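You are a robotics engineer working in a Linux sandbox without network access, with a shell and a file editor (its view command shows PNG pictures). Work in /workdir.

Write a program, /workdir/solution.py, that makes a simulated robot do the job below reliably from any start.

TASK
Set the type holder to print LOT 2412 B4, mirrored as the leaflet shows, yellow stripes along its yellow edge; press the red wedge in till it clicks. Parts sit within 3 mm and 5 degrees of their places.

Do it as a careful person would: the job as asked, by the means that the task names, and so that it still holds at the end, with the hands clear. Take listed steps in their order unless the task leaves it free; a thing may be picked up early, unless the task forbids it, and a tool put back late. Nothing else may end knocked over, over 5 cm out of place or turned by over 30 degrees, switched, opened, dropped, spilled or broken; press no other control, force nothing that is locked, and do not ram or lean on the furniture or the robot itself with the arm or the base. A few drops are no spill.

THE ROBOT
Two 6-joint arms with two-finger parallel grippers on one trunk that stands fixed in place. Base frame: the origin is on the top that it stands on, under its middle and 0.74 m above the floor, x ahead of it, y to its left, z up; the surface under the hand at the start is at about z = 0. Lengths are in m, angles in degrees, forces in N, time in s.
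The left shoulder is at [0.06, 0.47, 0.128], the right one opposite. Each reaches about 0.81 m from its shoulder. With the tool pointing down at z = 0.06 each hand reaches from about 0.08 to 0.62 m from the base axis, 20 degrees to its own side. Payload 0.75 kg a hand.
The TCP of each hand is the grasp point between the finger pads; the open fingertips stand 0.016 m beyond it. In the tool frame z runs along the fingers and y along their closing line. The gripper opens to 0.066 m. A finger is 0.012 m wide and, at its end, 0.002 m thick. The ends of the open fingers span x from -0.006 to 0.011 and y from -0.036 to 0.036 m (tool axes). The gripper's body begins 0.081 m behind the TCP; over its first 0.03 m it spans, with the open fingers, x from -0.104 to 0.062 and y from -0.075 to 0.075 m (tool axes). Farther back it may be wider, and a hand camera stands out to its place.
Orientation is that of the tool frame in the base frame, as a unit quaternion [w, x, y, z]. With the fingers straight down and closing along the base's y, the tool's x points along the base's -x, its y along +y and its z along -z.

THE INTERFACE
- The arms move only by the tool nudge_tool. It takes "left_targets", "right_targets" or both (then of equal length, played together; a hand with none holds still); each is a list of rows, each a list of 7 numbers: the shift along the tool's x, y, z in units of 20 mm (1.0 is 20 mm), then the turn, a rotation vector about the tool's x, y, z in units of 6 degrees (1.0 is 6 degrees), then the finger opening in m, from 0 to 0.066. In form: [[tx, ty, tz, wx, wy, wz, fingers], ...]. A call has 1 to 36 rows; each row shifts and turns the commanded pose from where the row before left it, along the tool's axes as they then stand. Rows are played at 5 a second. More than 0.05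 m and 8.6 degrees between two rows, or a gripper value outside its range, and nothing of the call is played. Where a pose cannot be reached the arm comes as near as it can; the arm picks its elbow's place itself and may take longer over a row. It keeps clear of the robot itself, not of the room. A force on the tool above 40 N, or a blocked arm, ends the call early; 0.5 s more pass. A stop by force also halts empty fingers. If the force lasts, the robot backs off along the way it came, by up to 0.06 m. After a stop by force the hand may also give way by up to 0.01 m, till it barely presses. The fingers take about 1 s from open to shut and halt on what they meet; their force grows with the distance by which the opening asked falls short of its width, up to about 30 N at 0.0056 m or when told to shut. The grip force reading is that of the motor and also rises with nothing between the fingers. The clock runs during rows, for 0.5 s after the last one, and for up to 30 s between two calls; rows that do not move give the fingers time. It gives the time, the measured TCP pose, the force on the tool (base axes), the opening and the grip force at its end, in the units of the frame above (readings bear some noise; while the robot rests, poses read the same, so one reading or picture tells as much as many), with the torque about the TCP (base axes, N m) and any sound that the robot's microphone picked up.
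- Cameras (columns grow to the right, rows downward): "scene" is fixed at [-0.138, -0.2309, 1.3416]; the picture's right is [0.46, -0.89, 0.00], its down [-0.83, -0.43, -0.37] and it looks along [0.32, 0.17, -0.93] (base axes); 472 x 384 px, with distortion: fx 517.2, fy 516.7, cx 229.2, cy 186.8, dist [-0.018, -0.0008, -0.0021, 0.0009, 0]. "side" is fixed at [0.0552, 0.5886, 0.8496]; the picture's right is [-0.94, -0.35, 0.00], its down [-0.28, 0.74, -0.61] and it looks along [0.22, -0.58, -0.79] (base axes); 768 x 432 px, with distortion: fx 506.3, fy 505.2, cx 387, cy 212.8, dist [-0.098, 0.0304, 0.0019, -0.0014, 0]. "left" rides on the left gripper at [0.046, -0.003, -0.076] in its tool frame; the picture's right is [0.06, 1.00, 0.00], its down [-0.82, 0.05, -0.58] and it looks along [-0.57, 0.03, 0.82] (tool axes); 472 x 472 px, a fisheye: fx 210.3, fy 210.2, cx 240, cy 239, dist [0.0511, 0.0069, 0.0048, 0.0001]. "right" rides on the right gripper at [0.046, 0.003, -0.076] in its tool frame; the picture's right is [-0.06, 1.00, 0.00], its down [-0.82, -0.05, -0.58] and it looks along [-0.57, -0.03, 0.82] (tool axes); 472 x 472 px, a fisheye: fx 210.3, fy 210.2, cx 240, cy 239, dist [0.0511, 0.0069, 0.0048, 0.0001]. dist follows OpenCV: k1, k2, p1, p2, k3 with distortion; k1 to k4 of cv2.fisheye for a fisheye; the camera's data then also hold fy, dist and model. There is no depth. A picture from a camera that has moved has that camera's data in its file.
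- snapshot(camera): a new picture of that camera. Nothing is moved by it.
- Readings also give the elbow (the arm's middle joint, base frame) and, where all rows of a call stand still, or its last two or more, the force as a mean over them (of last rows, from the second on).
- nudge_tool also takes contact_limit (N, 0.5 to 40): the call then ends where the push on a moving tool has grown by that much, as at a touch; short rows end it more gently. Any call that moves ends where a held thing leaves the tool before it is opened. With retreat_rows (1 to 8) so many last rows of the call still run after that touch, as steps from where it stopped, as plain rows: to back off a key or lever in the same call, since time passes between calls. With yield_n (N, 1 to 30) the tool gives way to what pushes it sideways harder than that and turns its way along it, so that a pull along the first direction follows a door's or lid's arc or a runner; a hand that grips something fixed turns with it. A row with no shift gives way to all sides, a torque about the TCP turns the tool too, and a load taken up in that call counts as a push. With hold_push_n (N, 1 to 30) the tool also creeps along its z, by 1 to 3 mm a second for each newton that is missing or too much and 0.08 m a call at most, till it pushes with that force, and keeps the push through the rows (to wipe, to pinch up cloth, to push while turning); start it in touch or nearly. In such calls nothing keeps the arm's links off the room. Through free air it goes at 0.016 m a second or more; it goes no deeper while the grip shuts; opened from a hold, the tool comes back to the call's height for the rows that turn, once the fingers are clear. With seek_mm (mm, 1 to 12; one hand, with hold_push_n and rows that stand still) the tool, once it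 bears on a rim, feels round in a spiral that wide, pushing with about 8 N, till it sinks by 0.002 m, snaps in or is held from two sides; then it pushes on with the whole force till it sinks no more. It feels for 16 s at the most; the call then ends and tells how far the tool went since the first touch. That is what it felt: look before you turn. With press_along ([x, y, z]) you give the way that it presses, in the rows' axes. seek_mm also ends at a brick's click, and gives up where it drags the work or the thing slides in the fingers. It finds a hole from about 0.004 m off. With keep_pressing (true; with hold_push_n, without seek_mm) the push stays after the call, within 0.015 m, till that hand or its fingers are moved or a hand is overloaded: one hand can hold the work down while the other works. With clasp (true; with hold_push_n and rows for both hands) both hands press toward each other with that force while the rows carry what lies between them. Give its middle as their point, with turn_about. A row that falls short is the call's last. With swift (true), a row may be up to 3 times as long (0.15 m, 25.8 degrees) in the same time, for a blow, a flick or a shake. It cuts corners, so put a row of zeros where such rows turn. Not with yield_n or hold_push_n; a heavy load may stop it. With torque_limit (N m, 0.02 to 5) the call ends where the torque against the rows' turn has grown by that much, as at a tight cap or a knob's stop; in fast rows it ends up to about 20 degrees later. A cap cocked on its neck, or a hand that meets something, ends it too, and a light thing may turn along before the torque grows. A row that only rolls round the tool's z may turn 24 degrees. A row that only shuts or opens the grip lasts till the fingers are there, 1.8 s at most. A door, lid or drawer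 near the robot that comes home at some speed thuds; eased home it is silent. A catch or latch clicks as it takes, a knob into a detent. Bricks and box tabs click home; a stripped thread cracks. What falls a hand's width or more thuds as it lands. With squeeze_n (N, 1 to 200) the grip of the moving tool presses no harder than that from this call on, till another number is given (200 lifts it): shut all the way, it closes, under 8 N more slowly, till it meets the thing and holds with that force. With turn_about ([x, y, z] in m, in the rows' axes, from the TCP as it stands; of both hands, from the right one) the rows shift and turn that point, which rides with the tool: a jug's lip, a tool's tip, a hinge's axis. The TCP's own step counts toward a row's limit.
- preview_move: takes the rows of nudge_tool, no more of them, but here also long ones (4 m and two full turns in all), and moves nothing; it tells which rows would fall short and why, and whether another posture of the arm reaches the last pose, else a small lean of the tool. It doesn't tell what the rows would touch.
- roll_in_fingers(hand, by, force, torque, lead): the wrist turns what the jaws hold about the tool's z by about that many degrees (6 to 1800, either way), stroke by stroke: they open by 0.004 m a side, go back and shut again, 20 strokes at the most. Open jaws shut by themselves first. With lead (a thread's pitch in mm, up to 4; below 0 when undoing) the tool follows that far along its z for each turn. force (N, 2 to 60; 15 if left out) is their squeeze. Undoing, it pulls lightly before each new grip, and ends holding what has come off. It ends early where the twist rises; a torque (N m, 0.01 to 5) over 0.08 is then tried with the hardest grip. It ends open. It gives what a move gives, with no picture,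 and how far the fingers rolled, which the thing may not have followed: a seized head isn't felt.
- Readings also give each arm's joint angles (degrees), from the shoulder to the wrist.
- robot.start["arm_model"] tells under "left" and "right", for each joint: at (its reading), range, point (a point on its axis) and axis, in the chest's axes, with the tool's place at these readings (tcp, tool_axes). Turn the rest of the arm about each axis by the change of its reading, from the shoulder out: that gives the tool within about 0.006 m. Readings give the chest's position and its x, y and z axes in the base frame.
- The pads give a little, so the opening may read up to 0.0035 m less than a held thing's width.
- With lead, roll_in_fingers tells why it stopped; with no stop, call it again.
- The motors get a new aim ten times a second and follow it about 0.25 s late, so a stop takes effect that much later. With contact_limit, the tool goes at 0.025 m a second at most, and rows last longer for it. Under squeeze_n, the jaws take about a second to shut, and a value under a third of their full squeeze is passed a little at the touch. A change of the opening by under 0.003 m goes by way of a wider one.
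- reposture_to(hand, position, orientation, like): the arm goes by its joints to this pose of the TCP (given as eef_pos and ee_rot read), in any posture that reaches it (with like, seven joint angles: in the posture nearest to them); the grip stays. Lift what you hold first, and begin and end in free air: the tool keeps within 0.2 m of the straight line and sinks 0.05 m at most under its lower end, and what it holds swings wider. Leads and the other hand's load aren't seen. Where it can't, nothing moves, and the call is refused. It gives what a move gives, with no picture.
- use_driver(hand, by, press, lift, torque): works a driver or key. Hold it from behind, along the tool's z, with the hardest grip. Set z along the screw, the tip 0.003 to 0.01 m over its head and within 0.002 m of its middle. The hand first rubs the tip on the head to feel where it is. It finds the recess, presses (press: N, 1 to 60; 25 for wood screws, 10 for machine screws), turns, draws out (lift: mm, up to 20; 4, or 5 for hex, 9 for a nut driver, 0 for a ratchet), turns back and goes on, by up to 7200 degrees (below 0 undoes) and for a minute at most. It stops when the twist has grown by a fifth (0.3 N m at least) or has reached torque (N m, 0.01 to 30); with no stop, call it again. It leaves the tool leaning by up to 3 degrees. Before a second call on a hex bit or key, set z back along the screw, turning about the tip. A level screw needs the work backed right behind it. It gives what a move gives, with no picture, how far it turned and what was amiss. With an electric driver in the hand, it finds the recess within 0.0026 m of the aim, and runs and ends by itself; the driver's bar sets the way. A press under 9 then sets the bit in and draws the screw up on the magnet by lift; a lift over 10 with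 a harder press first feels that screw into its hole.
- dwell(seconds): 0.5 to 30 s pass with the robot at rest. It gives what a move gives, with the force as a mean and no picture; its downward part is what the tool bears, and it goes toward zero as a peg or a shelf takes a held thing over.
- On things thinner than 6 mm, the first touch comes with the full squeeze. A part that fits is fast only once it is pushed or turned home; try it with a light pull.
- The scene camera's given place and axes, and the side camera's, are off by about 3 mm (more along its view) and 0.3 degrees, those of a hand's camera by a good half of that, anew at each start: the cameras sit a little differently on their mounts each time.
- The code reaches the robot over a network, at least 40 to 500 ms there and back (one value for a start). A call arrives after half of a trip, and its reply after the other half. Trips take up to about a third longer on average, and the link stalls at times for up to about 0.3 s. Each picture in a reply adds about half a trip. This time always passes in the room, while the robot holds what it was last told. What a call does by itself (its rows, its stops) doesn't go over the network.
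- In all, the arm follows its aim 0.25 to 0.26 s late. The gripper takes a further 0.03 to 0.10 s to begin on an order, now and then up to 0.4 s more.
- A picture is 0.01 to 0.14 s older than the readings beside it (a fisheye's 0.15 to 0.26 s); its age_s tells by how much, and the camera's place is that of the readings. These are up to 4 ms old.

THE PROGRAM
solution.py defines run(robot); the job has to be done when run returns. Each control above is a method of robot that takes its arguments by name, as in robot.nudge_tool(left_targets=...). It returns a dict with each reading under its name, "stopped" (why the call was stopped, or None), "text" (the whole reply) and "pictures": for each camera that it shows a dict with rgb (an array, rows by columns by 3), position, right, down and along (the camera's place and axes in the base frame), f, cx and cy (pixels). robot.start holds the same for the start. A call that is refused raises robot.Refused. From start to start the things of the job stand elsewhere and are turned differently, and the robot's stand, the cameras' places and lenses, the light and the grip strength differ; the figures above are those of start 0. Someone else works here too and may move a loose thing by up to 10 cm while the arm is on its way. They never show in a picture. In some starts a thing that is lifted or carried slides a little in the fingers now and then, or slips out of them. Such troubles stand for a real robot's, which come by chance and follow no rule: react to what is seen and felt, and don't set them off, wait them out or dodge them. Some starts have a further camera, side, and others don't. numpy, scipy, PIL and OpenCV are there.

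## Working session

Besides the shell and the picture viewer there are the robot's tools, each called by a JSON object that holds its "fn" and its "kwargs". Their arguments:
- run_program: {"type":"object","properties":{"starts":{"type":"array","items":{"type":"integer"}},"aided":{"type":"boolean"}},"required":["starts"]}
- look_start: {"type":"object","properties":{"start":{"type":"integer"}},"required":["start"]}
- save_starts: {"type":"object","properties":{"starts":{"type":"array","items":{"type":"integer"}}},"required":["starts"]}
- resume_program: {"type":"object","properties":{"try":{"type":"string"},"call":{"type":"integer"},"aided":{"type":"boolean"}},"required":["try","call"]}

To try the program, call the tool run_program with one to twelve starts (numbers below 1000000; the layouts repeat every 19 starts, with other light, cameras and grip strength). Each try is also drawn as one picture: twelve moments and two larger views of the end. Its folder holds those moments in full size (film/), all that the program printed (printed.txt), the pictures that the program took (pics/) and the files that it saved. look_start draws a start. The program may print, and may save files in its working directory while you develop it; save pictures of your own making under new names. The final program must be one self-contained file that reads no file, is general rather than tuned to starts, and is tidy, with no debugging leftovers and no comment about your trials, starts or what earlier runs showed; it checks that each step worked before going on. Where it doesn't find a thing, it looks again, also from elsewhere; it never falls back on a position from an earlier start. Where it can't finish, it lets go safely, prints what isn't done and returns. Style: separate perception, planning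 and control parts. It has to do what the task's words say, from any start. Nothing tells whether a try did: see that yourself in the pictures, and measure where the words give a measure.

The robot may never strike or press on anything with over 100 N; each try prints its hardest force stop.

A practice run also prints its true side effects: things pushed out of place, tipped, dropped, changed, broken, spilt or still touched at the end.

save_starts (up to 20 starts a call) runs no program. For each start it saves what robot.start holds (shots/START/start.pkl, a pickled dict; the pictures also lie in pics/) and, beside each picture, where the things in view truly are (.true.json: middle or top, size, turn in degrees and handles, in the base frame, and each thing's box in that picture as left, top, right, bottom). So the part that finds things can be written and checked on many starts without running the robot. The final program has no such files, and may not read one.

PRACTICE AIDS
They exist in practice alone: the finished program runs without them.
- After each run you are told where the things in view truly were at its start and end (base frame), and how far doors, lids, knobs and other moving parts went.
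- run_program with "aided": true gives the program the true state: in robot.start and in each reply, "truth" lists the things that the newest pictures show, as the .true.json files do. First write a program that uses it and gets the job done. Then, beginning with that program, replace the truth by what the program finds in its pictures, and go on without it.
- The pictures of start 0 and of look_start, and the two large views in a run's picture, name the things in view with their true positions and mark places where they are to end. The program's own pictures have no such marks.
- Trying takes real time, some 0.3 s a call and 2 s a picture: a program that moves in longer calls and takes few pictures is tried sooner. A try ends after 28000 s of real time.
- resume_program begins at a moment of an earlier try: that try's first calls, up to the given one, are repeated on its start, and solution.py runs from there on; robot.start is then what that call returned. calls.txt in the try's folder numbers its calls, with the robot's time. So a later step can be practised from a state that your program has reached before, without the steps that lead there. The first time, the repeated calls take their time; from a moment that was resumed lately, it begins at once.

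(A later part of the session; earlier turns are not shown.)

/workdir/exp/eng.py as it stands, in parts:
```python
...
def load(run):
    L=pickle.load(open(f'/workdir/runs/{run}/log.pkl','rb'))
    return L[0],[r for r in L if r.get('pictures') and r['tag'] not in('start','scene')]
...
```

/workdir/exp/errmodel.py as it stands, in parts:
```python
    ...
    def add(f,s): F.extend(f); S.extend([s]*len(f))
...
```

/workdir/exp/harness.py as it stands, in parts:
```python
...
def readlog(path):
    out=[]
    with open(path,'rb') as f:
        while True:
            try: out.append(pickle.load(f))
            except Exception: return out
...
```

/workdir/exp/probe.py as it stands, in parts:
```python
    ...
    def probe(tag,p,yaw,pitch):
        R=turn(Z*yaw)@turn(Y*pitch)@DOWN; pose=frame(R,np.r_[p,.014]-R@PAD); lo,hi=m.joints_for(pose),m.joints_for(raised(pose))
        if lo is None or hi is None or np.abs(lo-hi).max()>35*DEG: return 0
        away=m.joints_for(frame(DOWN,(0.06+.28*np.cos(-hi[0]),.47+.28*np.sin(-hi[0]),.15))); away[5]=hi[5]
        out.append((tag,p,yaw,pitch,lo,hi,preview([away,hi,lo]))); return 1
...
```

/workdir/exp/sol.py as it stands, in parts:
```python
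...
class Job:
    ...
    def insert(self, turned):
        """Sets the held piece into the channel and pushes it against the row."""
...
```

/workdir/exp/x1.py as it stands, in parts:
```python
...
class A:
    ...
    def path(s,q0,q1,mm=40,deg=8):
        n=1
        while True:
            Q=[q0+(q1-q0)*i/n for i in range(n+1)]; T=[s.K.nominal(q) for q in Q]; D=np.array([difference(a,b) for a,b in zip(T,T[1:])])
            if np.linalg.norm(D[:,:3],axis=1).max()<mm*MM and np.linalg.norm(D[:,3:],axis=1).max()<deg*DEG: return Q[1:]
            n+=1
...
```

```bash
cd /workdir && cat src/j_job.py
```

```text
# ---------------------------------------------------------------- control: the job

class Setback(Exception):
    """A step did not work. The job goes on from what can be seen."""


class Unfinished(Exception):
    """The job cannot go on."""


class Job:
    SETBACKS = 30

    def __init__(self, robot):
        self.robot = robot
        arms = [Arm(robot, hand) for hand in ("left", "right")]
        self.arms = {arm.model: arm for arm in arms}
        self.world = World(robot.start, list(self.arms))
        self.planner = Planner(self.world, list(self.arms))
        self.active, self.load, self.surveyed, self.locked = None, None, False, False
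        self.calibrated, self.inspected = [], []
        for arm in arms:
            self.world.take_in(arm.model, arm.joints, arm.width, None, robot.start["pictures"][arm.hand])

    # moving and looking

    def look(self):
        arm = self.active
        picture = self.robot.snapshot(camera=arm.hand)["pictures"][arm.hand]
        return self.world.take_in(arm.model, arm.joints, arm.width, self.load, picture)

    @property
    def seat(self):
        """Pose of the held piece in the tool frame."""
        return self.active.model.camera_mount() @ self.load.seen

    def tool_boxes(self):
        return hand_boxes(self.active.width) + ([self.load.thing.form.box(self.seat)] if self.load else [])

    def follow(self, route, free=True):
        arm = self.active
        played = arm.follow(route, free)
        if self.load and arm.width < 5 * MM:
            self.world.traces[self.load.thing.label] = arm.pose[:3, 3]
            self.load = None
            raise Setback("the piece has left the fingers")
        if not played or free and np.linalg.norm(difference(arm.model.pose(route[-1][0]), arm.pose)[:3]) > 0.025:
            self.planner.failures.append((arm.model, route[-1][0]))
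            raise Setback(f"the {arm.hand} arm did not get there ({arm.reply['stopped']})")

    def glide(self, pose, stride=5 * MM, free=True):
        """A short move of the tool."""
        joints = self.active.model.joints_for(pose)
        if joints is None or np.abs(joints - self.active.joints).max() > 40 * DEG:
            self.planner.failures.append((self.active.model, self.active.joints))
            raise Setback("a pose is out of reach")
        self.follow([(joints, stride)], free)

    def rise(self):
        """Takes the tool straight up to where it can travel, drawing it in a little if that is out of reach."""
        arm = self.active
        pose = raised(arm.pose)
        if pose[2, 3] > arm.pose[2, 3] + 8 * MM:
            inward = unit((arm.model.shoulder - pose[:3, 3]) * (1, 1, 0))
            poses = [moved(pose, inward * shift) for shift in (0, 0.005, 0.015, 0.04)]
            self.glide(next((pose for pose in poses if arm.model.joints_for(pose) is not None), pose), 12 * MM)

    def travel(self, model, joints):
        """Takes an arm through free air to these joint angles, after parking the other one."""
        for other in self.arms if self.active is None or self.active.model is not model else ():
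            if other is not model and np.abs(self.arms[other].joints - self.planner.parking(other)).max() > 15 * DEG:
                self.active = self.arms[other]
                self.travel(other, self.planner.parking(other))
        self.active = arm = self.arms[model]
        self.rise()
        route = None if joints is None else self.planner.route(model, arm.joints, joints, self.tool_boxes())
        if route is None:
            self.planner.failures += [(model, joints)] * (joints is not None)
            raise Setback("no free way there")
        arm.settle()
        self.follow([(stop, 0.03 if self.load else 0.04) for stop in route])

    def approach(self, model, pose, height):
        """Brings the tool to a height over a pose, from above."""
        self.travel(model, model.joints_for(raised(pose)))
        self.glide(moved(pose, Z * height), 8 * MM)

    def view(self, point, aim, appeal=lambda camera: 0, models=None):
        """Looks at a point from a new side."""
        if self.load:
            choice = self.planner.viewpoint([self.active.model], point, aim, appeal, self.tool_boxes())
        else:
            choice = self.planner.viewpoint(models or list(self.arms), point, aim, appeal)
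        if choice is None:
            return None
        self.travel(*choice)
        return self.look()

    # finding things

    def search(self, model):
        """Looks at the most promising ground on this arm's side that is still to be searched."""
        joints, point = self.planner.search_view(model, self.world.unseen * (GROUND[:, 1] * model.shoulder[1] > -0.02))
        if joints is not None:
            self.travel(model, joints)
            self.look()
        self.world.unseen[np.linalg.norm(GROUND - point, axis=1) < 0.03] = 0

    def calibrate(self, model):
        """Shows the holder to an arm's camera from several sides, once it has been found."""
        if self.world.holder is not None and model not in self.calibrated:
            for aim in (0.03, 0, 0.15), (0.06, 0.05, 0.12), (0.02, -0.04, 0.1):
                self.view(self.world.holder.latest[:3, 3], np.array(aim), models=[model])
            self.calibrated.append(model)

    def survey(self):
        """Calibrates the arms and searches the table till all things are found."""
        world = self.world
        for model in self.arms:
            self.calibrate(model)
            for _ in range(14):
                if world.unseen[GROUND[:, 1] * model.shoulder[1] > 0].sum() > 25 and (world.missing() or world.holder is None):
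                    self.search(model)
                    self.calibrate(model)
        self.find_holder()
        for model in self.arms:
            self.calibrate(model)
        world.note_furniture()
        self.surveyed = True

    def search_on(self):
        world = self.world
        if not world.unseen.any():
            world.unseen[:] = 1
        side = GROUND[np.argmax(world.unseen), 1] + 1e-6
        self.search(next(model for model in self.arms if model.shoulder[1] * side > 0))

    def find_holder(self):
        for attempt in range(14):
            holder = self.world.holder
            if holder is not None and holder.misses == 0:
                return
            if holder is not None and attempt < 3:
                self.view(holder.latest[:3, 3], np.array([0.046, 0, 0.19]))
            elif not self.load:
                self.search_on()
        raise (Setback if self.load else Unfinished)("the holder is not to be found")

    def inspect(self, thing):
        """Looks closely at a piece; at a lying one from the sides to which its face may be turned."""
        point = thing.box.pose[:3, 3]
        self.inspected.append(point)
        if thing.form.rest in ("side", "end"):
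            self.view(point, np.array([-0.05, 0, 0.075]), lambda camera: 6 * abs(unit(camera[:3, 3] - point) @ thing.latest[:3, 0]))
        else:
            self.view(point, np.array([0.02, 0, 0.08]))

    def inspections(self, thing):
        return sum(bool(thing.box.holds(point, 0.01)) for point in self.inspected)

    def find_piece(self, label):
        """The pieces that bear this label, or else a type that must be turned over to be read."""
        world = self.world
        for _ in range(60):
            if world.labelled(label):
                world.unseen[world.unseen > 1] = 0
                return world.labelled(label)
            unread = sorted(world.labelled(None), key=lambda thing: -thing.clarity) if label in GLYPHS else []
            unsure = [thing for thing in world.pieces if thing.reading is not None and label in GLYPHS and not self.inspections(thing)
                      and thing.reading[GLYPHS.index(label)] > 0.8 * thing.reading.max()]
            if unread and self.inspections(unread[0]) < (1 if unread[0].faced or unread[0].form.rest == "down" else 4):
                self.inspect(unread[0])
            elif unread:
                return unread[:1]
            elif label in world.traces or None in world.traces:
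                world.suspect(world.traces.pop(label if label in world.traces else None))
            elif unsure and world.unseen.max() <= 1:
                self.inspect(unsure[0])
            else:
                self.search_on()
        raise Unfinished(f"no '{label}' is to be found")

    # handling a piece

    def pick(self, transfer):
        """Grips a piece and lifts it. Returns False if a close look calls for a new plan."""
        world, thing, grip, model = self.world, transfer.thing, transfer.grip, transfer.model
        label, arm = thing.label, self.arms[model]

        def as_planned():
            view = self.look()
            if thing.view is not view and thing in world.pieces and view.shows(thing.box.corners()).mean() > 0.5:
                thing.misses += 1
            return thing in world.pieces and thing.label == label and \
                self.planner.stance(model, thing.latest @ grip.tool, grip.opening, self.planner.obstacles(thing)) < np.inf

        arm.opening = grip.opening
        self.approach(model, thing.latest @ grip.tool, 0.024)
        if not as_planned():
            return False
        if thing.misses:
            world.forget(thing)
            return False
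        for heights in (14, 6, 0), (6, 0), (6, 0):
            for height in heights:
                self.glide(moved(thing.latest @ grip.tool, Z * height * MM))
            if not as_planned():
                return False
            miss = np.abs(difference(thing.latest @ grip.tool, arm.pose))
            if (miss < np.r_[np.array([1.8, 2.5, 1.8]) * MM, np.array([3, 5, 5]) * DEG]).all():
                break
        else:
            self.planner.failures.append((model, arm.joints))
            raise Setback("the fingers do not get round the piece")
        arm.set_fingers(0)
        seat = inverse(arm.pose) @ thing.latest
        world.forget(thing)
        if abs(arm.width + 1 * MM - grip.width) > 2.5 * MM:
            arm.set_fingers(grip.opening)
            raise Setback("the grip does not have the piece's width")
        self.load = Load(thing, inverse(model.camera_mount()) @ frame(grip.tool[:3, :3].T, seat[:3, 3] * (1, 0, 1)))
        self.rise()
        return True

    def release(self):
        arm = self.active
        arm.set_fingers(min(arm.width + 10 * MM, 0.066))
        self.load = None
        self.rise()

    def look_at_load(self):
        view = self.look()
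        if not self.load.visible:
            raise Setback("the piece does not show in the fingers")
        return view

    def put_down(self, goal):
        """Sets the held piece down on the table."""
        model, thing = self.active.model, self.load.thing
        self.travel(model, model.joints_for(raised(goal @ inverse(self.seat))))
        self.look_at_load()
        room = Box(frame(None, thing.form.box(goal).pose[:3, 3]), np.array([0.019, 0.019, 0.002]))
        obstacles = self.planner.obstacles()
        if gaps([room], obstacles[1:]).min() < 0 or self.planner.stance(model, goal @ inverse(self.seat), self.active.width + 8 * MM, obstacles) == np.inf:
            raise Setback("the place for the piece is not free")
        for height in 15, 5, -1.2:
            self.glide(moved(goal @ inverse(self.seat), Z * height * MM), 8 * MM if height > 5 else 4 * MM, height > 0)
        self.release()
        self.world.traces[thing.label] = goal[:3, 3]
        self.look()

    def insert(self, turned):
        """Sets the held piece into the channel and pushes it against the row."""
        world, arm = self.world, self.active
        wedge, slot = self.load.thing.form.kind == "wedge", SLOTS[len(world.row)]

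        def goal(x, height, across=0.0):
            return self.planner.slot_pose(x, across, height) @ turned @ inverse(self.seat)

        def place():
            return apply(inverse(world.holder.latest), (arm.pose @ self.seat)[:3, 3])

        def look():
            before = world.holder.latest
            view = self.look_at_load()
            if world.holder.view is not view:
                world.holder.misses += 1
            world.read_row(view)
            return world.holder.misses == 0 and np.abs(difference(before, world.holder.latest) / np.repeat([6 * MM, 6 * DEG], 3)).max() < 1

        for attempt in range(5):
            self.find_holder()
            if self.planner.stance(arm.model, goal(world.entry(SIDE_GAP), FLOOR), arm.width + 8 * MM, self.planner.obstacles(holder=False)) == np.inf:
                break
            self.travel(arm.model, arm.model.joints_for(raised(goal(world.entry(SIDE_GAP), FLOOR))))
            world.loosen_holder()
            if not look():
                continue
            for height in 20, 11, 4:
                self.glide(goal(world.entry(SIDE_GAP), RIM + height * MM))
            if wedge:
                self.glide(goal(slot - 0.5 * MM, RIM + 4 * MM), 1.5 * MM, False)
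                world.loosen_holder()
            if not look():
                continue
            x = slot - 0.8 * MM if wedge else world.entry(SIDE_GAP)
            self.glide(goal(x, RIM + 1.5 * MM), 1.5 * MM, not wedge)
            self.glide(goal(x, RIM - 5 * MM), 2 * MM, False)
            if place()[2] > RIM - 2.3 * MM:
                world.loosen_holder()
                start = place()[1] if look() else None
                for across in [] if start is None else -np.sign(place()[1]) * np.array([1.2, 2.4, 3.6, 4.8, 0, -1.6, -3.2, -4.8]) * MM:
                    self.glide(goal(x, RIM - 5 * MM, across), 1 * MM, False)
                    if place()[2] < RIM - 2.3 * MM:
                        break
                else:
                    self.rise()
                    continue
            self.glide(goal(x, FLOOR + 0.8 * MM, place()[1]), 2.5 * MM, False)
            if wedge:
                self.press_home()
            else:
                self.glide(goal(slot + 0.3 * MM, FLOOR + 0.8 * MM, place()[1]), 1.5 * MM, False)
            world.loosen_holder()
            if look() and place()[2] < FLOOR + 3.5 * MM and abs(place()[1]) < 2 * MM:
                world.add_to_row(place()[0])
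                self.release()
                return self.check_newest()
            self.rise()
        raise Setback("the piece does not go into the holder")

    def press_home(self):
        """Presses the held wedge down, harder and harder, till it clicks."""
        arm = self.active
        for force in 8, 12, 16, 20:
            if not arm.clicks:
                arm.bear(0.8 * (arm.force * (0.5, 0.5, 1) - Z * force))
        self.locked = arm.clicks > 0
        for _ in range(2):
            if arm.force[2] > 6:
                arm.bear(0.8 * (arm.force * (0.5, 0.5, 1) - Z * 2))

    def check_newest(self):
        """Makes sure that the piece just set stands in its slot."""
        world, index = self.world, len(self.world.row) - 1
        world.loosen_holder()
        view = self.look()
        for _ in range(2):
            verdict = world.read_row(view)[index] if view is not None and world.holder.view is view else None
            if verdict:
                return
            self.find_holder()
            view = self.view(apply(world.holder.latest, [world.row[index], 0, 0.03]), np.array([0.035, 0, 0.07]))
        raise Unfinished(f"'{ROW[index]}' does not stand right in the holder")

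    def advance(self):
        """Brings the next piece of the row one step nearer to its slot."""
        self.find_holder()
        label = ROW[len(self.world.row)]
        things = self.find_piece(label)
        transfer = cheapest(filter(None, (self.planner.next_transfer(thing) for thing in things)))
        if transfer is None:
            for thing in things:
                self.world.forget(thing)
            raise Setback(f"no way to move '{label}'")
        if self.pick(transfer):
            self.insert(transfer.goal) if transfer.slotted else self.put_down(transfer.goal)

    def free_hand(self):
        """Lifts the hand, and puts down what it still holds."""
        if self.active is None:
            return
        self.rise()
        if self.load:
            arm, thing = self.active, self.load.thing
            grip = Grip(inverse(self.seat), arm.width, arm.width + 10 * MM, 0)
            transfer = self.planner.set_down(thing, [(0, arm.model, grip)], arm.pose[:3, 3], lambda spot: 0)
            if transfer is None:
                raise Unfinished("there is no place to put the held piece")
            self.put_down(transfer.goal)

    def work(self):
        for _ in range(self.SETBACKS):
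            try:
                self.free_hand()
                if not self.surveyed:
                    self.survey()
                for _ in range(80):
                    if len(self.world.row) == len(ROW):
                        return
                    self.advance()
            except Setback as setback:
                print("Trying again:", setback)
        raise Unfinished("too many steps have failed")

    def retire(self):
        """Lets go of whatever is held and takes both hands away."""
        for _ in range(3):
            try:
                self.free_hand()
                for model in sorted(self.arms, key=lambda model: self.arms[model] is not self.active):
                    self.travel(model, self.planner.parking(model))
                return
            except (Setback, Unfinished) as trouble:
                print("While withdrawing:", trouble)


def run(robot):
    job = Job(robot)
    try:
        job.work()
    except (Unfinished, robot.Refused) as reason:
        print("Stopped:", reason)
    job.retire()
    left = [f"'{label}' is not set" for label in ROW[len(job.world.row):]] + ["the wedge has not clicked"] * (not job.locked)
    print("Not done: " + ", ".join(left) if left else "Done: the row is set and the wedge has clicked.")
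```

```bash
cd /workdir && cat exp/harness.py exp/ed.py exp/sm.py exp/tplan.py exp/ck.py; ls exp; ls; df -h . | tail -1
```

```text
import pickle,time,sys,traceback,shutil,os,copy
import numpy as np
import sol as S
from sol import MM,DEG
np.set_printoptions(precision=1,suppress=True,linewidth=220,formatter={'float':'{:.1f}'.format,'int':str})
NAMES={'letter l':'L','letter o':'O','letter t':'T','letter b':'B','figure one':'1','figure two':'2','figure four':'4','figure three':'3','figure five':'5','figure seven':'7','figure eight':'8','brass':'space','lock':'wedge'}
def label(t):
    for k,v in NAMES.items():
        if t['name'].startswith(k+' '): return v
def tpose(t):
    T=S.flat_frame(*t['centre'][:2],t['foot_top_z'][0],t['yaw']*DEG)
    return T@S.frame(None,(0,-0.037,0)) if 'holder' in t['name'] else T
def readlog(path):
    out=[]
    with open(path,'rb') as f:
        while True:
            try: out.append(pickle.load(f))
            except Exception: return out
class Stop(BaseException): pass
class Logger:
    def __init__(s,robot,start=None,n=0,write=True):
        s.robot=robot; s.start=start or robot.start; s.Refused=robot.Refused; s.n=n; s.t=0; s.truth=[]; s.f=open('log.pkl','wb') if write else None; s.put('start',{},s.start); s.t0=time.time(); s.pics=0
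    def put(s,*e):
        if s.f: pickle.dump(e,s.f); s.f.flush()
    def call(s,name,kw):
        r=getattr(s.robot,name)(**kw); s.n+=1; s.put(name,kw,r); s.t=r.get('t',s.t)
        if name=='snapshot': s.truth=r.get('truth',[]); s.pics+=1; s.picture=r['pictures'][kw['camera']]
        else:
            extra=[l for l in r['text'].split('\n') if l and not l.startswith(('t:','left','right','chest'))]
            if extra or r['stopped']: say('TEXT',r['stopped'],extra)
        return r
    def nudge_tool(s,**kw): return s.call('nudge_tool',kw)
    def snapshot(s,**kw): return s.call('snapshot',kw)
    def preview_move(s,**kw): return s.call('preview_move',kw)
    def dwell(s,**kw): return s.call('dwell',kw)
class Replay:
    class Refused(Exception): pass
    def __init__(s,log): s.log=log; s.start=log[0][2]; s.i=0
    def __getattr__(s,name):
        def f(**kw):
            s.i+=1
            if s.i>=len(s.log): raise Stop('log ends')
            if s.log[s.i][0]!=name or list(kw)!=list(s.log[s.i][1]): raise Stop(f'diverged at {s.i}')
            return s.log[s.i][2]
        return f
R=None; JOB=None; HOOK=None; OPT={}
OUT=sys.stdout
def say(*a): print(f'[{R.n} {R.t:.0f}s]',*a,flush=True,file=OUT)
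def echo(*a):
    say('PRINT',*a)
    if OUT is not sys.stdout: print(f'[{R.n}]',*a)
    if a[0]=='Trying again:':
        OPT['maxset']=OPT.get('maxset',99)-1
        if OPT['maxset']<=0: raise Stop('maxset')
S.print=echo
def name(t): return f"{t.label}{'' if t.form.rest=='upright' else ':'+t.form.rest}"
def where(T): return np.r_[T[:3,3]/MM,S.heading(T[:3,0])/DEG]
FORMS=[f for k in S.FORMS.values() for f in k]+[S.HOLDER]
class P(pickle.Pickler):
    def persistent_id(s,o):
        if isinstance(o,S.Form): return FORMS.index(o)
        if isinstance(o,Logger): return 'robot'
        if isinstance(o,np.ndarray) and o.size>100000 and o.ndim==3: return 'big'
class U(pickle.Unpickler):
    def persistent_load(s,i): return R if i=='robot' else None if i=='big' else FORMS[i]
def wrap(cls,method,before=None,after=None):
    if not hasattr(cls,method): return
    old=getattr(cls,method)
    def new(self,*a,**k):
        if before: before(self,*a,**k)
        r=old(self,*a,**k)
        if after: after(self,r,*a,**k)
        return r
    setattr(cls,method,new)
def listing(w): return ' '.join(f'{name(t)}({t.latest[0,3]/MM:.0f},{t.latest[1,3]/MM:.0f},{t.latest[2,3]/MM:.0f})' for t in w.pieces)
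def looked(job,view,*a,**k):
    w=job.world; arm=job.active; seen=[t for t in w.pieces if t.view is view]; H=w.holder
    msg=f"look#{R.pics} {sys._getframe(2).f_code.co_name[:6]} {arm.hand[0]} {(arm.pose[:3,3]/MM).round().astype(int)} d={view.doubt[0]/MM:.1f}/{view.doubt[1]/DEG:.2f} "+','.join(name(t) for t in seen)
    if H is not None and H.view is view: msg+=f' H{where(H.latest)}'
    elif H is not None and H.misses: msg+=' H-missed'
    if job.load:
        P_=arm.pose@job.seat; msg+=f' load{"" if job.load.visible else " UNSEEN"} seat{job.seat[:3,3]/MM} p{np.arctan2(job.seat[0,2],-job.seat[2,2])/DEG:.0f}'
        if H is not None and H.view is view: msg+=f' inH{where(S.inverse(H.latest)@P_)}'
        th=[t for t in R.truth if 'holder' in t['name']]; tp=[t for t in R.truth if label(t)==job.load.thing.label and np.linalg.norm(np.array(t['centre'])-P_[:3,3])<.05]
        if th and tp and H is not None and H.view is view:
            t=min(tp,key=lambda t:np.linalg.norm(np.array(t['centre'])-P_[:3,3]-.011*S.Z)); f=job.load.thing.form
            e=(S.apply(S.inverse(H.latest)@P_,f.middle+(.8*MM if f.kind=='type' else .2*MM)*S.Z)-S.apply(S.inverse(tpose(th[0])),t['centre']))/MM; tilt=np.arccos(P_[2,2])/DEG
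            msg+=f" err{e} tilt {tilt:.0f}/{t['tilt']}"+(' SLIDE' if np.abs(e).max()>3.2 or abs(tilt-t['tilt'])>5 else '')
    say(msg)
    if HOOK: HOOK(job,view)
    if R.pics>=OPT.get('maxpics',999): raise Stop('maxpics')
def advancing(job):
    if R.f:
        S.Job=OLD
        with open(f'ck{R.n}.pkl','wb') as f: P(f).dump(job)
    say('== advance',len(job.world.row),np.array(job.world.row)/MM-S.SLOTS[:len(job.world.row)]/MM,f'real {time.time()-R.t0:.0f}s cpu {time.process_time():.0f}s')
    if len(job.world.row)>=OPT.get('upto',99): raise Stop('upto')
def picking(job,t):
    z=t.grip.tool[:3,2]; say(f"pick {name(t.thing)} {where(t.thing.latest)} {job.arms[t.model].hand} lean {np.arccos(-z[2])/DEG:.0f} open {t.grip.opening/MM:.0f} cost {t.cost:.1f}",'-> slot' if t.slotted else f'-> {where(t.goal)} tilt {np.arccos(t.goal[2,2])/DEG:.0f}')
def glided(job,r,pose,*a,**k):
    if OPT.get('glides',True):
        arm=job.active; say('   glide',sys._getframe(2).f_code.co_name,f'z={pose[2,3]/MM:.1f} err(tool)',S.difference(pose,arm.pose)/np.repeat([MM,DEG],3),'F',arm.force,f'w {arm.width/MM:.1f}')
wrap(S.Job,'look',None,looked); wrap(S.Job,'advance',advancing); wrap(S.Job,'pick',picking); wrap(S.Job,'glide',None,glided)
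wrap(S.Job,'survey',None,lambda job,r:say('surveyed',listing(job.world),'missing',job.world.missing(),'trays',[np.r_[where(t.pose)[[0,1,3]],2*t.half[:2]/MM] for t in job.world.trays],'leaflet',where(job.world.leaflet),job.world.leaflet_score,[m.errors/np.r_[[DEG]*6,[MM]*3,[DEG]*3,[MM]*3,[DEG]*3] for m in job.arms]))
wrap(S.World,'forget',lambda w,t:say('forget',name(t),where(t.latest)))
wrap(S.World,'read_row',None,lambda w,r,v:say('   row',''.join('?' if x is None else '+' if x else 'X' for x in r),(np.array(w.row)-S.SLOTS[:len(w.row)])/MM) if r else None)
wrap(S.Arm,'set_fingers',None,lambda a,r,*k:say(f'   fingers {k[0]/MM:.0f} -> {a.width/MM:.1f}'))
wrap(S.Arm,'bear',None,lambda a,r,*k:say('   bear',k[0],'F',a.force,a.pose[:3,3]/MM))
OLD=S.Job
def run(robot,resume=None,write=True,patch=None,**opt):
    global R,JOB,OUT
    if write: OUT=open('trace.txt','w')
    OPT.update(opt)
    if write: shutil.copy(S.__file__,'sol.py')
    if patch: exec(open(patch).read(),globals())
    if resume:
        R=Logger(robot,n=resume[1],write=write); JOB=U(open(f'/workdir/runs/{resume[0]}/ck{resume[1]}.pkl','rb')).load(); JOB.surveyed=True; JOB.world.calibration.covariance is None and JOB.world.calibration.solve(1); S.Job=lambda r:JOB
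    else:
        R=Logger(robot,write=write)
        def make(r):
            global JOB
            JOB=OLD(r); return JOB
        S.Job=make
    try: S.run(R)
    except Stop as e: echo('STOP',e)
    except Exception: traceback.print_exc(file=sys.stdout)
    echo(f'end real {time.time()-R.t0:.0f}s cpu {time.process_time():.0f}s pics {R.pics}')
def sub(path, old, new, count=1):
    path='/workdir/src/'+path; s=open(path).read()
    assert s.count(old)>=1, (path, old[:60], 'missing')
    assert s.count(old)==count, (path, old[:60], s.count(old))
    open(path,'w').write(s.replace(old,new))
def between(path, first, last, new):
    """replace from `first` up to (not including) `last`"""
    path='/workdir/src/'+path; s=open(path).read()
    assert s.count(first)==1,(path,first,s.count(first))
    i=s.index(first); j=len(s) if last is None else s.index(last,i+len(first))
    open(path,'w').write(s[:i]+new+s[j:])
# one-paragraph summary of traces
import sys,re,glob
for pat in sys.argv[1:]:
  for run in sorted(glob.glob(f'/workdir/runs/{pat}*')):
    out=[]; looks=0; errs=[]; fmax=0
    for l in open(run+'/trace.txt'):
        m=re.match(r'\[(\d+) (\d+)s\] (.*)',l.rstrip())
        if not m: continue
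        n,t,b=m.groups()
        if b.startswith('look#'):
            looks+=1; k=b.split()[0][5:]
            if 'SLIDE' in b: out.append(f'SLIDE#{k}'+re.search(r'err(\[.*?\]) tilt (\S+)',b).expand(r'\1\2'))
            if 'H-missed' in b: out.append(f'Hmiss#{k}')
            if 'UNSEEN' in b: out.append(f'unseen#{k}')
            e=re.search(r' err\[(.*?)\]',b)
            if e: errs.append([float(x) for x in e.group(1).split()])
        elif b.startswith('surveyed'): out.append(f'survey {looks}'+re.search(r'missing (\[.*?\])',b).group(1)); looks=0
        elif b.startswith('pick'):
            w=b.split(); out.append(f"({looks}) {n}:{w[1]}{'L' if 'left' in b else 'R'}{re.search(r'lean (\d+)',b).group(1)}"+('' if 'slot' in b else '>put')); looks=0
        elif b.startswith('PRINT'): out.append(f'<{n} {b[6:]}>')
        elif b.startswith('TEXT'): out.append(f'<{n} {b[:70]}>') if 'snap' not in b else out.append('snap')
        elif b.lstrip().startswith('row') and 'X' in b.split()[1]: out.append('row:'+b.split()[1])
        f=re.search(r' F \[(.*?)\]',b)
        if f: fmax=max(fmax,sum(float(x)**2 for x in f.group(1).split())**.5)
    import numpy as np
    print(run.split('/')[-1],' '.join(out),f'Fmax {fmax:.0f}',*([np.percentile(errs,[5,50,95],0).T.round(1).tolist()] if errs else []),'\n')
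import sys; sys.path.insert(0,'/workdir/exp')
exec(open('/workdir/exp/dev.py').read())
LF=pickle.load(open('exp/leaflets.pkl','rb'))
def mk(form,T,lab=None):
    t=Thing(form,T,T,None,T)
    if lab in list(GLYPHS): t.reading=np.eye(11)[GLYPHS.index(lab)]
    return t
for i in map(int,sys.argv[1:]):
    s=pickle.load(open(f'shots/{i}/start.pkl','rb')); models=[Kinematics(s,h) for h in('left','right')]; w=World(s,models); w.unseen[:]=0; P=Planner(w,models)
    for t in alltruth(i):
        T=tpose(t); l=label(t)
        if 'holder' in t['name']: w.holder=mk(HOLDER,T)
        elif 'case' in t['name']: w.trays.append(Box(moved(T,Z*.005),np.array([.1,.075,.005])))
        elif l: w.pieces.append(mk(FORMS['type'][1] if t['tilt'] else upright_form(l),T,l))
    out=[]; t0=time.time(); q={m:P.parking(m) for m in models}; worst=0
    for step in range(40):
        if len(w.row)==12: break
        l=ROW[len(w.row)]; t1=time.time(); tr=cheapest(filter(None,(P.next_transfer(t) for t in w.labelled(l)))); worst=max(worst,time.time()-t1)
        if tr is None: out.append(f'{l}:FAIL'); w.row.append(SLOTS[len(w.row)]); continue
        m=tr.model; a=m.joints_for(raised(tr.thing.latest@tr.grip.tool)); w.pieces.remove(tr.thing); G=P.slot_pose(w.entry(SIDE_GAP))@tr.goal if tr.slotted else tr.goal; b=m.joints_for(raised(G@tr.grip.tool))
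        r1=P.route(m,q[m],a,hand_boxes(.04)); r2=P.route(m,a,b,hand_boxes(.028)+[tr.thing.form.box(inverse(tr.grip.tool))]); q[m]=b
        lean=np.arccos(-tr.grip.tool[2,2])/DEG
        out.append(f"{l}{'lr'[models.index(m)]}{lean:.0f}{'' if tr.slotted else '>'}c{tr.cost:.0f}"+''.join('!' if r is None else '~'*(len(r)-1) for r in(r1,r2)))
        if tr.slotted: w.row.append(SLOTS[len(w.row)])
        elif G[2,2]<.9: w.pieces.append(mk(FORMS['type'][0],flat_frame(*tr.thing.form.box(G).pose[:2,3],0,heading(G[:3,1])-np.pi/2),l))
        else: w.pieces.append(mk(tr.thing.form,G,l))
    print(i,f'{time.time()-t0:.0f}s worst {worst:.0f}',' '.join(out),flush=True)
# continue offline from a checkpoint with the current build: ck.py RUN N  (import for job)
import sys; sys.path.insert(0,'/workdir/exp')
import harness as Hn,pickle
S=Hn.S
def resume(run,n,**opt):
    log=Hn.readlog(f'/workdir/runs/{run}/log.pkl'); r=Hn.Replay(log); r.i=n
    Hn.run(r,resume=(run,n),write=False,**opt); return Hn.JOB
if __name__=='__main__': resume(sys.argv[1],int(sys.argv[2]))
__pycache__
an1.py
an2.py
arm.py
ba.py
ba2.py
ba_005_start0.pkl
base.py
camtruth.py
ck.py
crops.py
d005.pkl
dev.py
dry.py
ed.py
eng.py
err0.pkl
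errmodel.py
fit0.py
glyph_means.pkl
glyphs.py
h0.py
harness.py
hv.py
j1.py
j2.py
j3.py
j4.py
j5.py
j6.py
joints.pkl
kin.py
lay.py
leaflets.pkl
loads.pkl
looks_010_start0.pkl
looks_010_start3.pkl
looks_011_start0.pkl
looks_011_start1.pkl
looks_011_start3.pkl
looks_011_start5.pkl
looks_014_start20.pkl
looks_014_start21.pkl
looks_014_start26.pkl
looks_014_start27.pkl
looks_014_start32.pkl
looks_014_start33.pkl
looks_014_start36.pkl
looks_014_start37.pkl
lst.py
mkglyph.py
mkload.py
mkset.py
ov.py
ov2.py
plot.py
probe.py
q1.py
rectify.py
rp.py
set_009_start10.pkl
set_009_start13.pkl
set_009_start3.pkl
set_009_start5.pkl
sm.py
smoke.py
sol.py
sv.py
t1.py
t10.py
t11.py
t12.py
t13.py
t14.py
t15.py
t16.py
t17.py
t18.py
t19.py
t2.py
t20.py
t21.py
t22.py
t23.py
t24.py
t25.py
t3.py
t4.py
t5.py
t6.py
t7.py
t8.py
t9.py
tplan.py
tplan2.py
x1.py
x2.py
build.py
exp
mont.py
pics
runs
shots
solution.py
src
src_bak1
start0
up.py
v
/dev/vda        252G  5.2G   76G   7% /
```

```bash
cd /workdir && grep -h TEXT runs/014*/trace.txt | cut -c1-260 | head -20; python3 - <<'E'
import sys; sys.path.insert(0,'exp')
import harness as H
log=H.readlog('runs/014_start33/log.pkl')
print([ (i,e[2].get('heard')) for i,e in enumerate(log) if e[2].get('heard')])
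print([k for k in log[5][2]])
E
ls runs | tail -30; cat exp/probe.py | head -60
```

```text
[483 969s] TEXT None ['heard: snap']
[406 821s] TEXT None ['heard: snap']
[426 779s] TEXT None ['heard: snap']
[376 720s] TEXT None ['heard: snap']
[403 752s] TEXT None ['heard: snap']
[405 860s] TEXT None ['heard: snap']
[407 864s] TEXT None ['heard: pop']
[392 756s] TEXT None ['heard: snap']
[(405, 'snap'), (407, 'pop')]
['stopped', 'text', 'taken', 'truth', 'pictures']
002_start5
003_start0
004_start0
005_start0
006_start0
007_start0
008_start0
009_start10
009_start13
009_start3
009_start5
010_start0
010_start3
011_start0
011_start1
011_start3
011_start5
013_start13
014_start20
014_start21
014_start26
014_start27
014_start32
014_start33
014_start36
014_start37
015_start37
import sys,pickle,itertools; sys.path.insert(0,'/workdir/exp')
import numpy as np, sol as S
from sol import *
def run(robot):
    arm=Arm(robot,'left'); m=arm.model; out=[]; rng=np.random.default_rng(0)
    def preview(path):
        qs=[arm.command]
        for q in path:
            n=int(np.abs(q-qs[-1]).max()/(14*DEG))+1; qs+=[qs[-1]+(q-qs[-1])*(k+1)/n for k in range(n)]
        P=[m.nominal(q) for q in qs]; rows=[(s[:3]/.02).tolist()+(s[3:]/(6*DEG)).tolist()+[.042] for s in (difference(a,b) for a,b in zip(P,P[1:]))]
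        try: return len(rows),robot.preview_move(left_targets=rows)['text']
        except robot.Refused as e: return len(rows),'REFUSED '+str(e)
    def probe(tag,p,yaw,pitch):
        R=turn(Z*yaw)@turn(Y*pitch)@DOWN; pose=frame(R,np.r_[p,.014]-R@PAD); lo,hi=m.joints_for(pose),m.joints_for(raised(pose))
        if lo is None or hi is None or np.abs(lo-hi).max()>35*DEG: return 0
        away=m.joints_for(frame(DOWN,(0.06+.28*np.cos(-hi[0]),.47+.28*np.sin(-hi[0]),.15))); away[5]=hi[5]
        out.append((tag,p,yaw,pitch,lo,hi,preview([away,hi,lo]))); return 1
    for tag,count in ('foot',450),('pole',200):
        n=0
        while n<count:
            if tag=='foot': a=rng.uniform(-110,10)*DEG; p=np.array([.06,.47])+rng.uniform(.09,.24)*np.array([np.cos(a),np.sin(a)])
            else: a=rng.uniform(-20,100)*DEG; p=rng.uniform(.06,.2)*np.array([np.cos(a),np.sin(a)])
            n+=probe(tag,p,rng.uniform(0,2*np.pi),rng.choice([0,0,12,-12,24,-24,34,-34,44])*DEG)
    pickle.dump((robot.start,out),open('probe.pkl','wb'))
    for o in out[:3]: print(o[-1])
```

```bash
cd /workdir && python3 exp/sm.py 014
```

```text
014_start20 survey 20[] (0) 42:LR0>put (4) 59:LL0 (6) 83:OL0 (6) 106:TL0 (6) 129:spaceL0 (6) 152:2L0 (6) 175:4R0>put (4) 193:4R12>put (4) 210:4L0 Hmiss#63 Hmiss#64 (7) 236:1L0 Hmiss#70 Hmiss#71 (7) 261:2R24>put (4) 279:2L0 (6) 303:spaceL0 (6) 326:BL0 (7) 352:None:sideL0>put Hmiss#102 Hmiss#103 Hmiss#106 (7) 376:None:sideR34>put Hmiss#107 Hmiss#108 Hmiss#109 Hmiss#110 Hmiss#112 (6) 400:None:downL34>put Hmiss#113 Hmiss#114 Hmiss#115 Hmiss#116 (5) 421:None:sideR34>put (4) 438:4L12 (6) 462:wedgeR12 snap <491 Done: the row is set and the wedge has clicked.> <491 end real 1436s cpu 147s pics 133> Fmax 14 [[-0.1, 1.0, 2.1], [-0.6, 0.1, 1.0], [-1.4, 0.1, 2.2]] 

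014_start21 survey 23[] (0) 48:LR0 Hmiss#25 (7) 73:OL0>put (5) 94:OR0 Hmiss#36 Hmiss#37 (7) 120:TR12 (6) 143:spaceL0>put (4) 161:spaceR0 Hmiss#53 Hmiss#54 Hmiss#55 Hmiss#56 (9) 193:2R0 (6) 216:4R0 (6) 239:1R12>put (4) 256:1R0 (6) 279:2R12 (6) 302:spaceR12 <315 Trying again: the fingers do not get round the piece> (4) 316:spaceR24 (6) 339:BL24 (6) 363:4R0 (6) 387:wedgeR0 snap <413 Done: the row is set and the wedge has clicked.> <413 end real 1252s cpu 126s pics 117> Fmax 12 [[-0.4, 0.7, 1.4], [-0.5, 0.2, 0.7], [-1.9, -0.6, 1.4]] 

014_start26 survey 26['2'] (0) 54:LR0 (6) 77:OL12 (10) 115:TL12 (10) 152:spaceR0 (6) 176:2R34>put (4) 193:2R0 (6) 216:4R12>put (4) 233:4L0 (6) 257:1L0 (7) 283:None:sideR34>put (4) 293:None:sideR34>put (4) 310:2R0 (6) 333:spaceL0 (6) 357:BL0 (6) 380:4R24 (7) 406:wedgeR12 snap <432 Done: the row is set and the wedge has clicked.> <432 end real 1235s cpu 134s pics 124> Fmax 12 [[-0.4, 0.4, 1.2], [0.7, 1.2, 1.7], [-0.7, 0.1, 0.8]] 

014_start27 Hmiss#12 Hmiss#13 Hmiss#14 survey 19[] (0) 40:LR0 (6) 63:OL0>put (4) 81:OR0 (6) 105:TR24 (6) 128:spaceR0 (9) 163:2R0 (6) 186:4R0 (6) 209:1L24>put SLIDE#65[0.1 1.0 4.3]1/3 (4) 227:1R0 (7) 253:2R0 (8) 282:spaceR0 (6) 305:BL0 (6) 329:4R0 (7) 356:wedgeR0 snap <383 Done: the row is set and the wedge has clicked.> <383 end real 1131s cpu 118s pics 106> Fmax 14 [[-0.5, 0.5, 1.0], [0.5, 1.0, 1.6], [-0.8, 0.0, 2.2]] 

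014_start32 survey 29['L'] (1) 63:None:sideR34>put (6) 79:None:sideR34>put (1) 83:None:sideR12>put (5) 103:None:sideL34>put (4) 121:LL0 (6) 145:OL0 (6) 168:TL0 (6) 191:spaceL0 (6) 214:2R0 (6) 238:4R0 (6) 261:1L0 (7) 287:2R0 (6) 311:spaceR0 (6) 334:BL0 (6) 359:4R0 (6) 383:wedgeR0 snap <410 Done: the row is set and the wedge has clicked.> <410 end real 1163s cpu 130s pics 119> Fmax 14 [[-0.8, 0.0, 0.6], [-0.9, 0.1, 1.1], [-0.8, -0.1, 0.7]] 

014_start33 survey 27['O'] (0) 56:LR0 Hmiss#34 (7) 82:None:sideL0>put Hmiss#35 Hmiss#36 (5) 102:None:sideR34>put (4) 120:OR0 (6) 143:TL0 (6) 168:spaceL0 (6) 191:2R0 (6) 215:4R0 (6) 238:1L12 (9) 274:2R12 Hmiss#84 (7) 300:spaceL0 (6) 324:BL0 (10) 361:4R12 (6) 385:wedgeR24 snap <407 TEXT None ['heard: pop']> <451 Done: the row is set and the wedge has clicked.> <451 end real 1395s cpu 148s pics 128> Fmax 9 [[-0.2, 0.4, 1.3], [-0.2, 0.9, 1.4], [-1.0, -0.1, 1.3]] 

014_start36 survey 22[] (0) 47:LR12 Hmiss#23 Hmiss#24 (7) 72:OL0 (6) 96:TL0 (12) 144:spaceL0 (6) 167:2R0 (6) 191:4R0 (6) 214:1L12 (6) 238:2R12>put (4) 256:2R0 (6) 279:spaceR12>put Hmiss#84 Hmiss#85 (5) 299:spaceR0 (6) 323:BL0 (6) 347:4L12 (6) 371:wedgeR12 snap <399 Done: the row is set and the wedge has clicked.> <399 end real 1196s cpu 132s pics 110> Fmax 12 [[-0.7, 0.0, 0.7], [-0.4, 0.1, 0.7], [-1.2, -0.6, 0.2]] 

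014_start37 survey 21[] (0) 44:LR24 <47 Trying again: no way to move 'L'> Hmiss#23 Hmiss#24 (6) 58:LL34>put (4) 76:LR0 (6) 100:OL0 (6) 124:TL0 (9) 159:spaceL0 (10) 196:2L0 (9) 231:4R0 (6) 255:1L0 (6) 279:2R12 (6) 303:spaceL0 (6) 327:BL24 <329 Trying again: the left arm did not get there (None)> (0) 329:BL34>put <331 Trying again: the left arm did not get there (None)> (0) 331:BL24 <333 Trying again: the left arm did not get there (None)> (0) 333:BL44>put <335 Trying again: the left arm did not get there (None)> <335 STOP maxset> <335 end real 1061s cpu 107s pics 95> Fmax 10 [[-1.0, -0.4, 0.2], [0.3, 0.8, 1.4], [-1.0, -0.3, 0.4]] 
```

```bash
cd /workdir && python3 - <<'E'
import pickle,collections,re
s,out=pickle.load(open('runs/015_start37/probe.pkl','rb'))
c=collections.Counter(re.sub(r'[-\d.]+','N',o[-1][1])[:400] for o in out)
seen=set()
for o in out:
    k=re.sub(r'[-\d.]+','N',o[-1][1]); k=re.sub(r'(N, )+','N, ',k)
    if k not in seen and len(seen)<9: seen.add(k); print(o[-1][0],o[-1][1][:500]); print()
print(len(out))
E
cat exp/t23.py; cat exp/t25.py; cat exp/dev.py; cat exp/rp.py
```

```text
8 left hand would fall short: row 6, 7, 8 (row 6: the arm would meet the robot's body; short by 0.015 m and 0.0 degrees; no clear posture reaches the last pose from here)

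17 every row is in reach

7 left hand would fall short: row 6, 7 (row 6: the arm would meet the robot's body; short by 0.006 m and 0.0 degrees; no clear posture reaches the last pose from here; it does with the tool turned by [8.0, 12.0, -4.0] degrees about the base axes)

8 left hand would fall short: row 8 (row 8: the arm would meet the robot's body; short by 0.023 m and 0.0 degrees; no clear posture reaches the last pose from here; it does with the tool turned by [9.0, 5.0, -10.0] degrees about the base axes)

8 left hand would fall short: row 6, 7, 8 (row 6: the arm would meet the robot's body; short by 0.009 m and 2.0 degrees; another posture of the arm reaches the last pose)

8 left hand would fall short: row 8 (row 8: the arm would meet the robot's body; short by 0.042 m and 0.0 degrees; no clear posture reaches the last pose from here)

16 left hand would fall short: row 16 (row 16: the arm would meet the robot's body; short by 0.03 m and 0.0 degrees; another posture of the arm reaches the last pose)

650
import sys
__name__='x'; exec(open('/workdir/exp/ov.py').read())
for r,ns in ((33,(115,116,120,124)),(20,(63,64,70,102,103,106)),(21,(25,36,53)),(26,(71,)),(27,(12,13,14,28)),(36,(23,24,84))):
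    LL=pickle.load(open(f'/workdir/exp/looks_014_start{r}.pkl','rb'))
    if r==20:
        for L in LL[:64]:
            for t in L['truth']:
                if label(t)=='4' and L['n'] in (1,2,3,4,5,6,7,8,20,22,30,40,50,61,63): print(L['n'],t['name'],t['centre'],t['tilt'])
    for n in ns:
        L=LL[n-1]; view=mkview(L); row=list(zip(ROW,L['row'])); guess=L['holder']; off=2.5*MM
        doubt = placing_doubt(view, guess[:3, 3], off, 0.3 * MM); doubt[5] = off / 0.1
        first = np.clip((off + view.doubt[0]) * view.focal[0] / np.linalg.norm(view.eye - guess[:3, 3] - 2 * HOLDER.middle), 3, 12)
        sides = fit_edges(view, HOLDER_SIDES, guess, doubt, first, row_boxes(guess, row))
        if sides is None: print(r,n,'no sides'); continue
        dx=lengthwise(view, sides.pose, row); g = sides.pose @ frame(None, X * dx)
        s = fit_edges(view, HOLDER, g, doubt, min(first, 4), row_boxes(g, row))
        i,tint=HOLDER.edges_from(apply(inverse(g),view.eye)); ok=view.shows(apply(g,HOLDER.points[i]),None,row_boxes(g,row))
        print(r,n,f'sides {sides.support:.2f} dx {dx/MM:.0f}',s and f'sup {s.support:.2f} marked {s.marked:.2f} ({(tint[ok]==YELLOW).sum()}) weakest {s.weakest:.2f} shown {s.shown:.2f} n {ok.sum()}',s and difference(guess,s.pose)/np.repeat([MM,DEG],3))
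import sys
__name__='x'; exec(open('/workdir/exp/ov.py').read())
LL=pickle.load(open('/workdir/exp/loads.pkl','rb')); res={}; cur=[]
for L in LL:
    view=mkview(L); view.load=None; view.fingers=None; view.screens=[]; form=formof(*L['load'][1:3]); seen=L['first']; mount=L['mount']
    axes = np.abs((mount @ seen)[:3, :3].T); up=np.abs((view.pose@seen)[2,:3])**2
    doubt = np.r_[(axes @ [.25, 1, .25]+3*up) * MM, axes @ [0.3, .7, 0.5] * DEG]
    scr=holder_boxes(L['holder'])[:1]
    s=fit_edges(view,form,view.pose@seen,doubt,6,scr)
    d=difference(view.pose@seen,s.pose)[:3]/MM
    th=[t for t in L['truth'] if 'holder' in t['name']]; tp=[t for t in L['truth'] if label(t)==L['load'][0] and np.linalg.norm(np.array(t['centre'])-s.pose[:3,3])<.05]; e=None
    if th and tp and L['hseen']:
        t=min(tp,key=lambda t:np.linalg.norm(np.array(t['centre'])-s.pose[:3,3]-.011*Z))
        e=(apply(inverse(L['holder'])@view.pose@seen,form.middle+(.8*MM if form.kind=='type' else .2*MM)*Z)-apply(inverse(tpose(th[0])),t['centre']))/MM
    if L['k']==0: cur=[]; res[(L['run'],L['n'],L['load'][0],round(np.arctan2((mount@seen)[0,2],-(mount@seen)[2,2])/DEG))]=cur
    cur.append((-d[2],np.nan if e is None else e[2]))
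A=[]
for k,v in res.items():
    v=np.array(v); m=np.nanmean(v[:,1]) if np.isfinite(v[:,1]).any() else np.nan; A.append((v[:,0].mean(),m))
    if np.abs(v[:,0]).max()>1.5 or m>1.2: print(k,v[:,0].round(1),v[:,1].round(1))
A=np.array(A); A=A[np.isfinite(A[:,1])]; print(len(A),A.std(0),(A[:,0]-A[:,1]).mean(),(A[:,0]-A[:,1]).std())
import pickle,json,glob,time,os,sys
for f in sorted(glob.glob('/workdir/src/[a-j]_*.py')): exec(compile(open(f).read(),f,'exec'))
np.set_printoptions(precision=2,suppress=True,linewidth=200)
NAMES={'letter l':'L','letter o':'O','letter t':'T','letter b':'B','figure one':'1','figure two':'2','figure four':'4','figure three':'3','figure five':'5','figure seven':'7','figure eight':'8','brass':'space','lock':'wedge'}
def label(t):
    for k,v in NAMES.items():
        if t['name'].startswith(k+' '): return v
def tpose(t):
    T=flat_frame(*t['centre'][:2],t['foot_top_z'][0],t['yaw']*DEG)
    return T@frame(None,(0,-0.037,0)) if 'holder' in t['name'] else T
def quatpose(r,h):
    w,x,y,z=r[h+'_ee_rot']; return frame(Rotation.from_quat([x,y,z,w]).as_matrix(),r[h+'_eef_pos'])
def data005():
    if not os.path.exists('/workdir/exp/d005.pkl'):
        import subprocess; subprocess.run(['python3','-c','''
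import sys; sys.path.insert(0,'/workdir/exp')
from errmodel import *
st,V,obj,D=prep('005_start0'); pickle.dump((st,[dict(pic=p.p,T=p.T,M=p.M,w=p.w,truth=p.r['truth'],hand=p.h,q=p.q,good=p.n>=3 and p.rms<.5) for p in V]),open('/workdir/exp/d005.pkl','wb'))'''],cwd='/workdir')
    return pickle.load(open('/workdir/exp/d005.pkl','rb'))
def alltruth(i):
    out=[]
    for f in glob.glob(f'/workdir/shots/{i}/pics/*.true.json'):
        for t in json.load(open(f))['things']:
            if not any(t['name']==o['name'] and t['centre']==o['centre'] for o in out): out.append(t)
    return out
def draw(view,pic,sightings,k=2,crop=(0,330)):
    im=cv2.resize(pic['rgb'][crop[0]:crop[1],:,::-1],None,fx=k,fy=k,interpolation=cv2.INTER_CUBIC)
    for s in sightings:
        i,_=s.form.edges_from(apply(inverse(s.pose),view.eye)); P=apply(s.pose,s.form.points[i]); ok=view.shows(P); uv=(view.pixels(P)[ok]-(0,crop[0])+.5)*k-.5
        for u in uv: cv2.circle(im,tuple((u*8).astype(int)),6,(255,0,255),-1,cv2.LINE_AA,3)
        if len(uv): cv2.putText(im,f"{GLYPHS[s.reading.argmax()] if s.reading is not None else s.form.kind[:2]}{'' if s.form.rest=='upright' else s.form.rest} {s.merit:.2f}",tuple((uv.max(0)).astype(int)),0,.45,(255,0,0),1)
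    return im
def sheet(tiles,n,path='/workdir/v/a.png'):
    tiles=list(tiles)
    while len(tiles)%n: tiles.append(tiles[0]*0)
    cv2.imwrite(path,np.vstack([np.hstack(tiles[i:i+n]) for i in range(0,len(tiles),n)]))
"""replay RUN with the run's own sol.py; dumps every look as (picture, pose, mount, width, load, holder, row, truth) -> exp/looks_RUN.pkl"""
import sys,os,pickle,copy
run=sys.argv[1]; sys.path.insert(0,'/workdir/exp'); sys.path.insert(0,f'/workdir/runs/{run}')
import harness as Hn
S=Hn.S; out=[]; before={}
def pre(job): before['seen']=job.load and job.load.seen.copy()
Hn.wrap(S.Job,'look',pre)
def hook(job,view):
    w=job.world; arm=job.active
    out.append(dict(n=Hn.R.pics,pic=Hn.R.picture,pose=view.pose,doubt=view.doubt,mount=arm.model.camera_mount(),width=arm.width,hand=arm.hand,truth=Hn.R.truth,
        load=job.load and (job.load.thing.label,job.load.thing.form.kind,job.load.thing.form.rest,before['seen'],job.load.seen.copy(),job.load.visible),
        holder=w.holder and w.holder.latest,hseen=w.holder is not None and w.holder.view is view,row=list(w.row),leaflet=w.leaflet,
        pieces=[(t.label,t.form.kind,t.form.rest,t.latest,t.view is view) for t in w.pieces]))
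Hn.HOOK=hook; Hn.OUT=open('/dev/null','w')
Hn.run(Hn.Replay(Hn.readlog(f'/workdir/runs/{run}/log.pkl')),write=False)
pickle.dump(out,open(f'/workdir/exp/looks_{run}.pkl','wb')); print(len(out),'looks')
```

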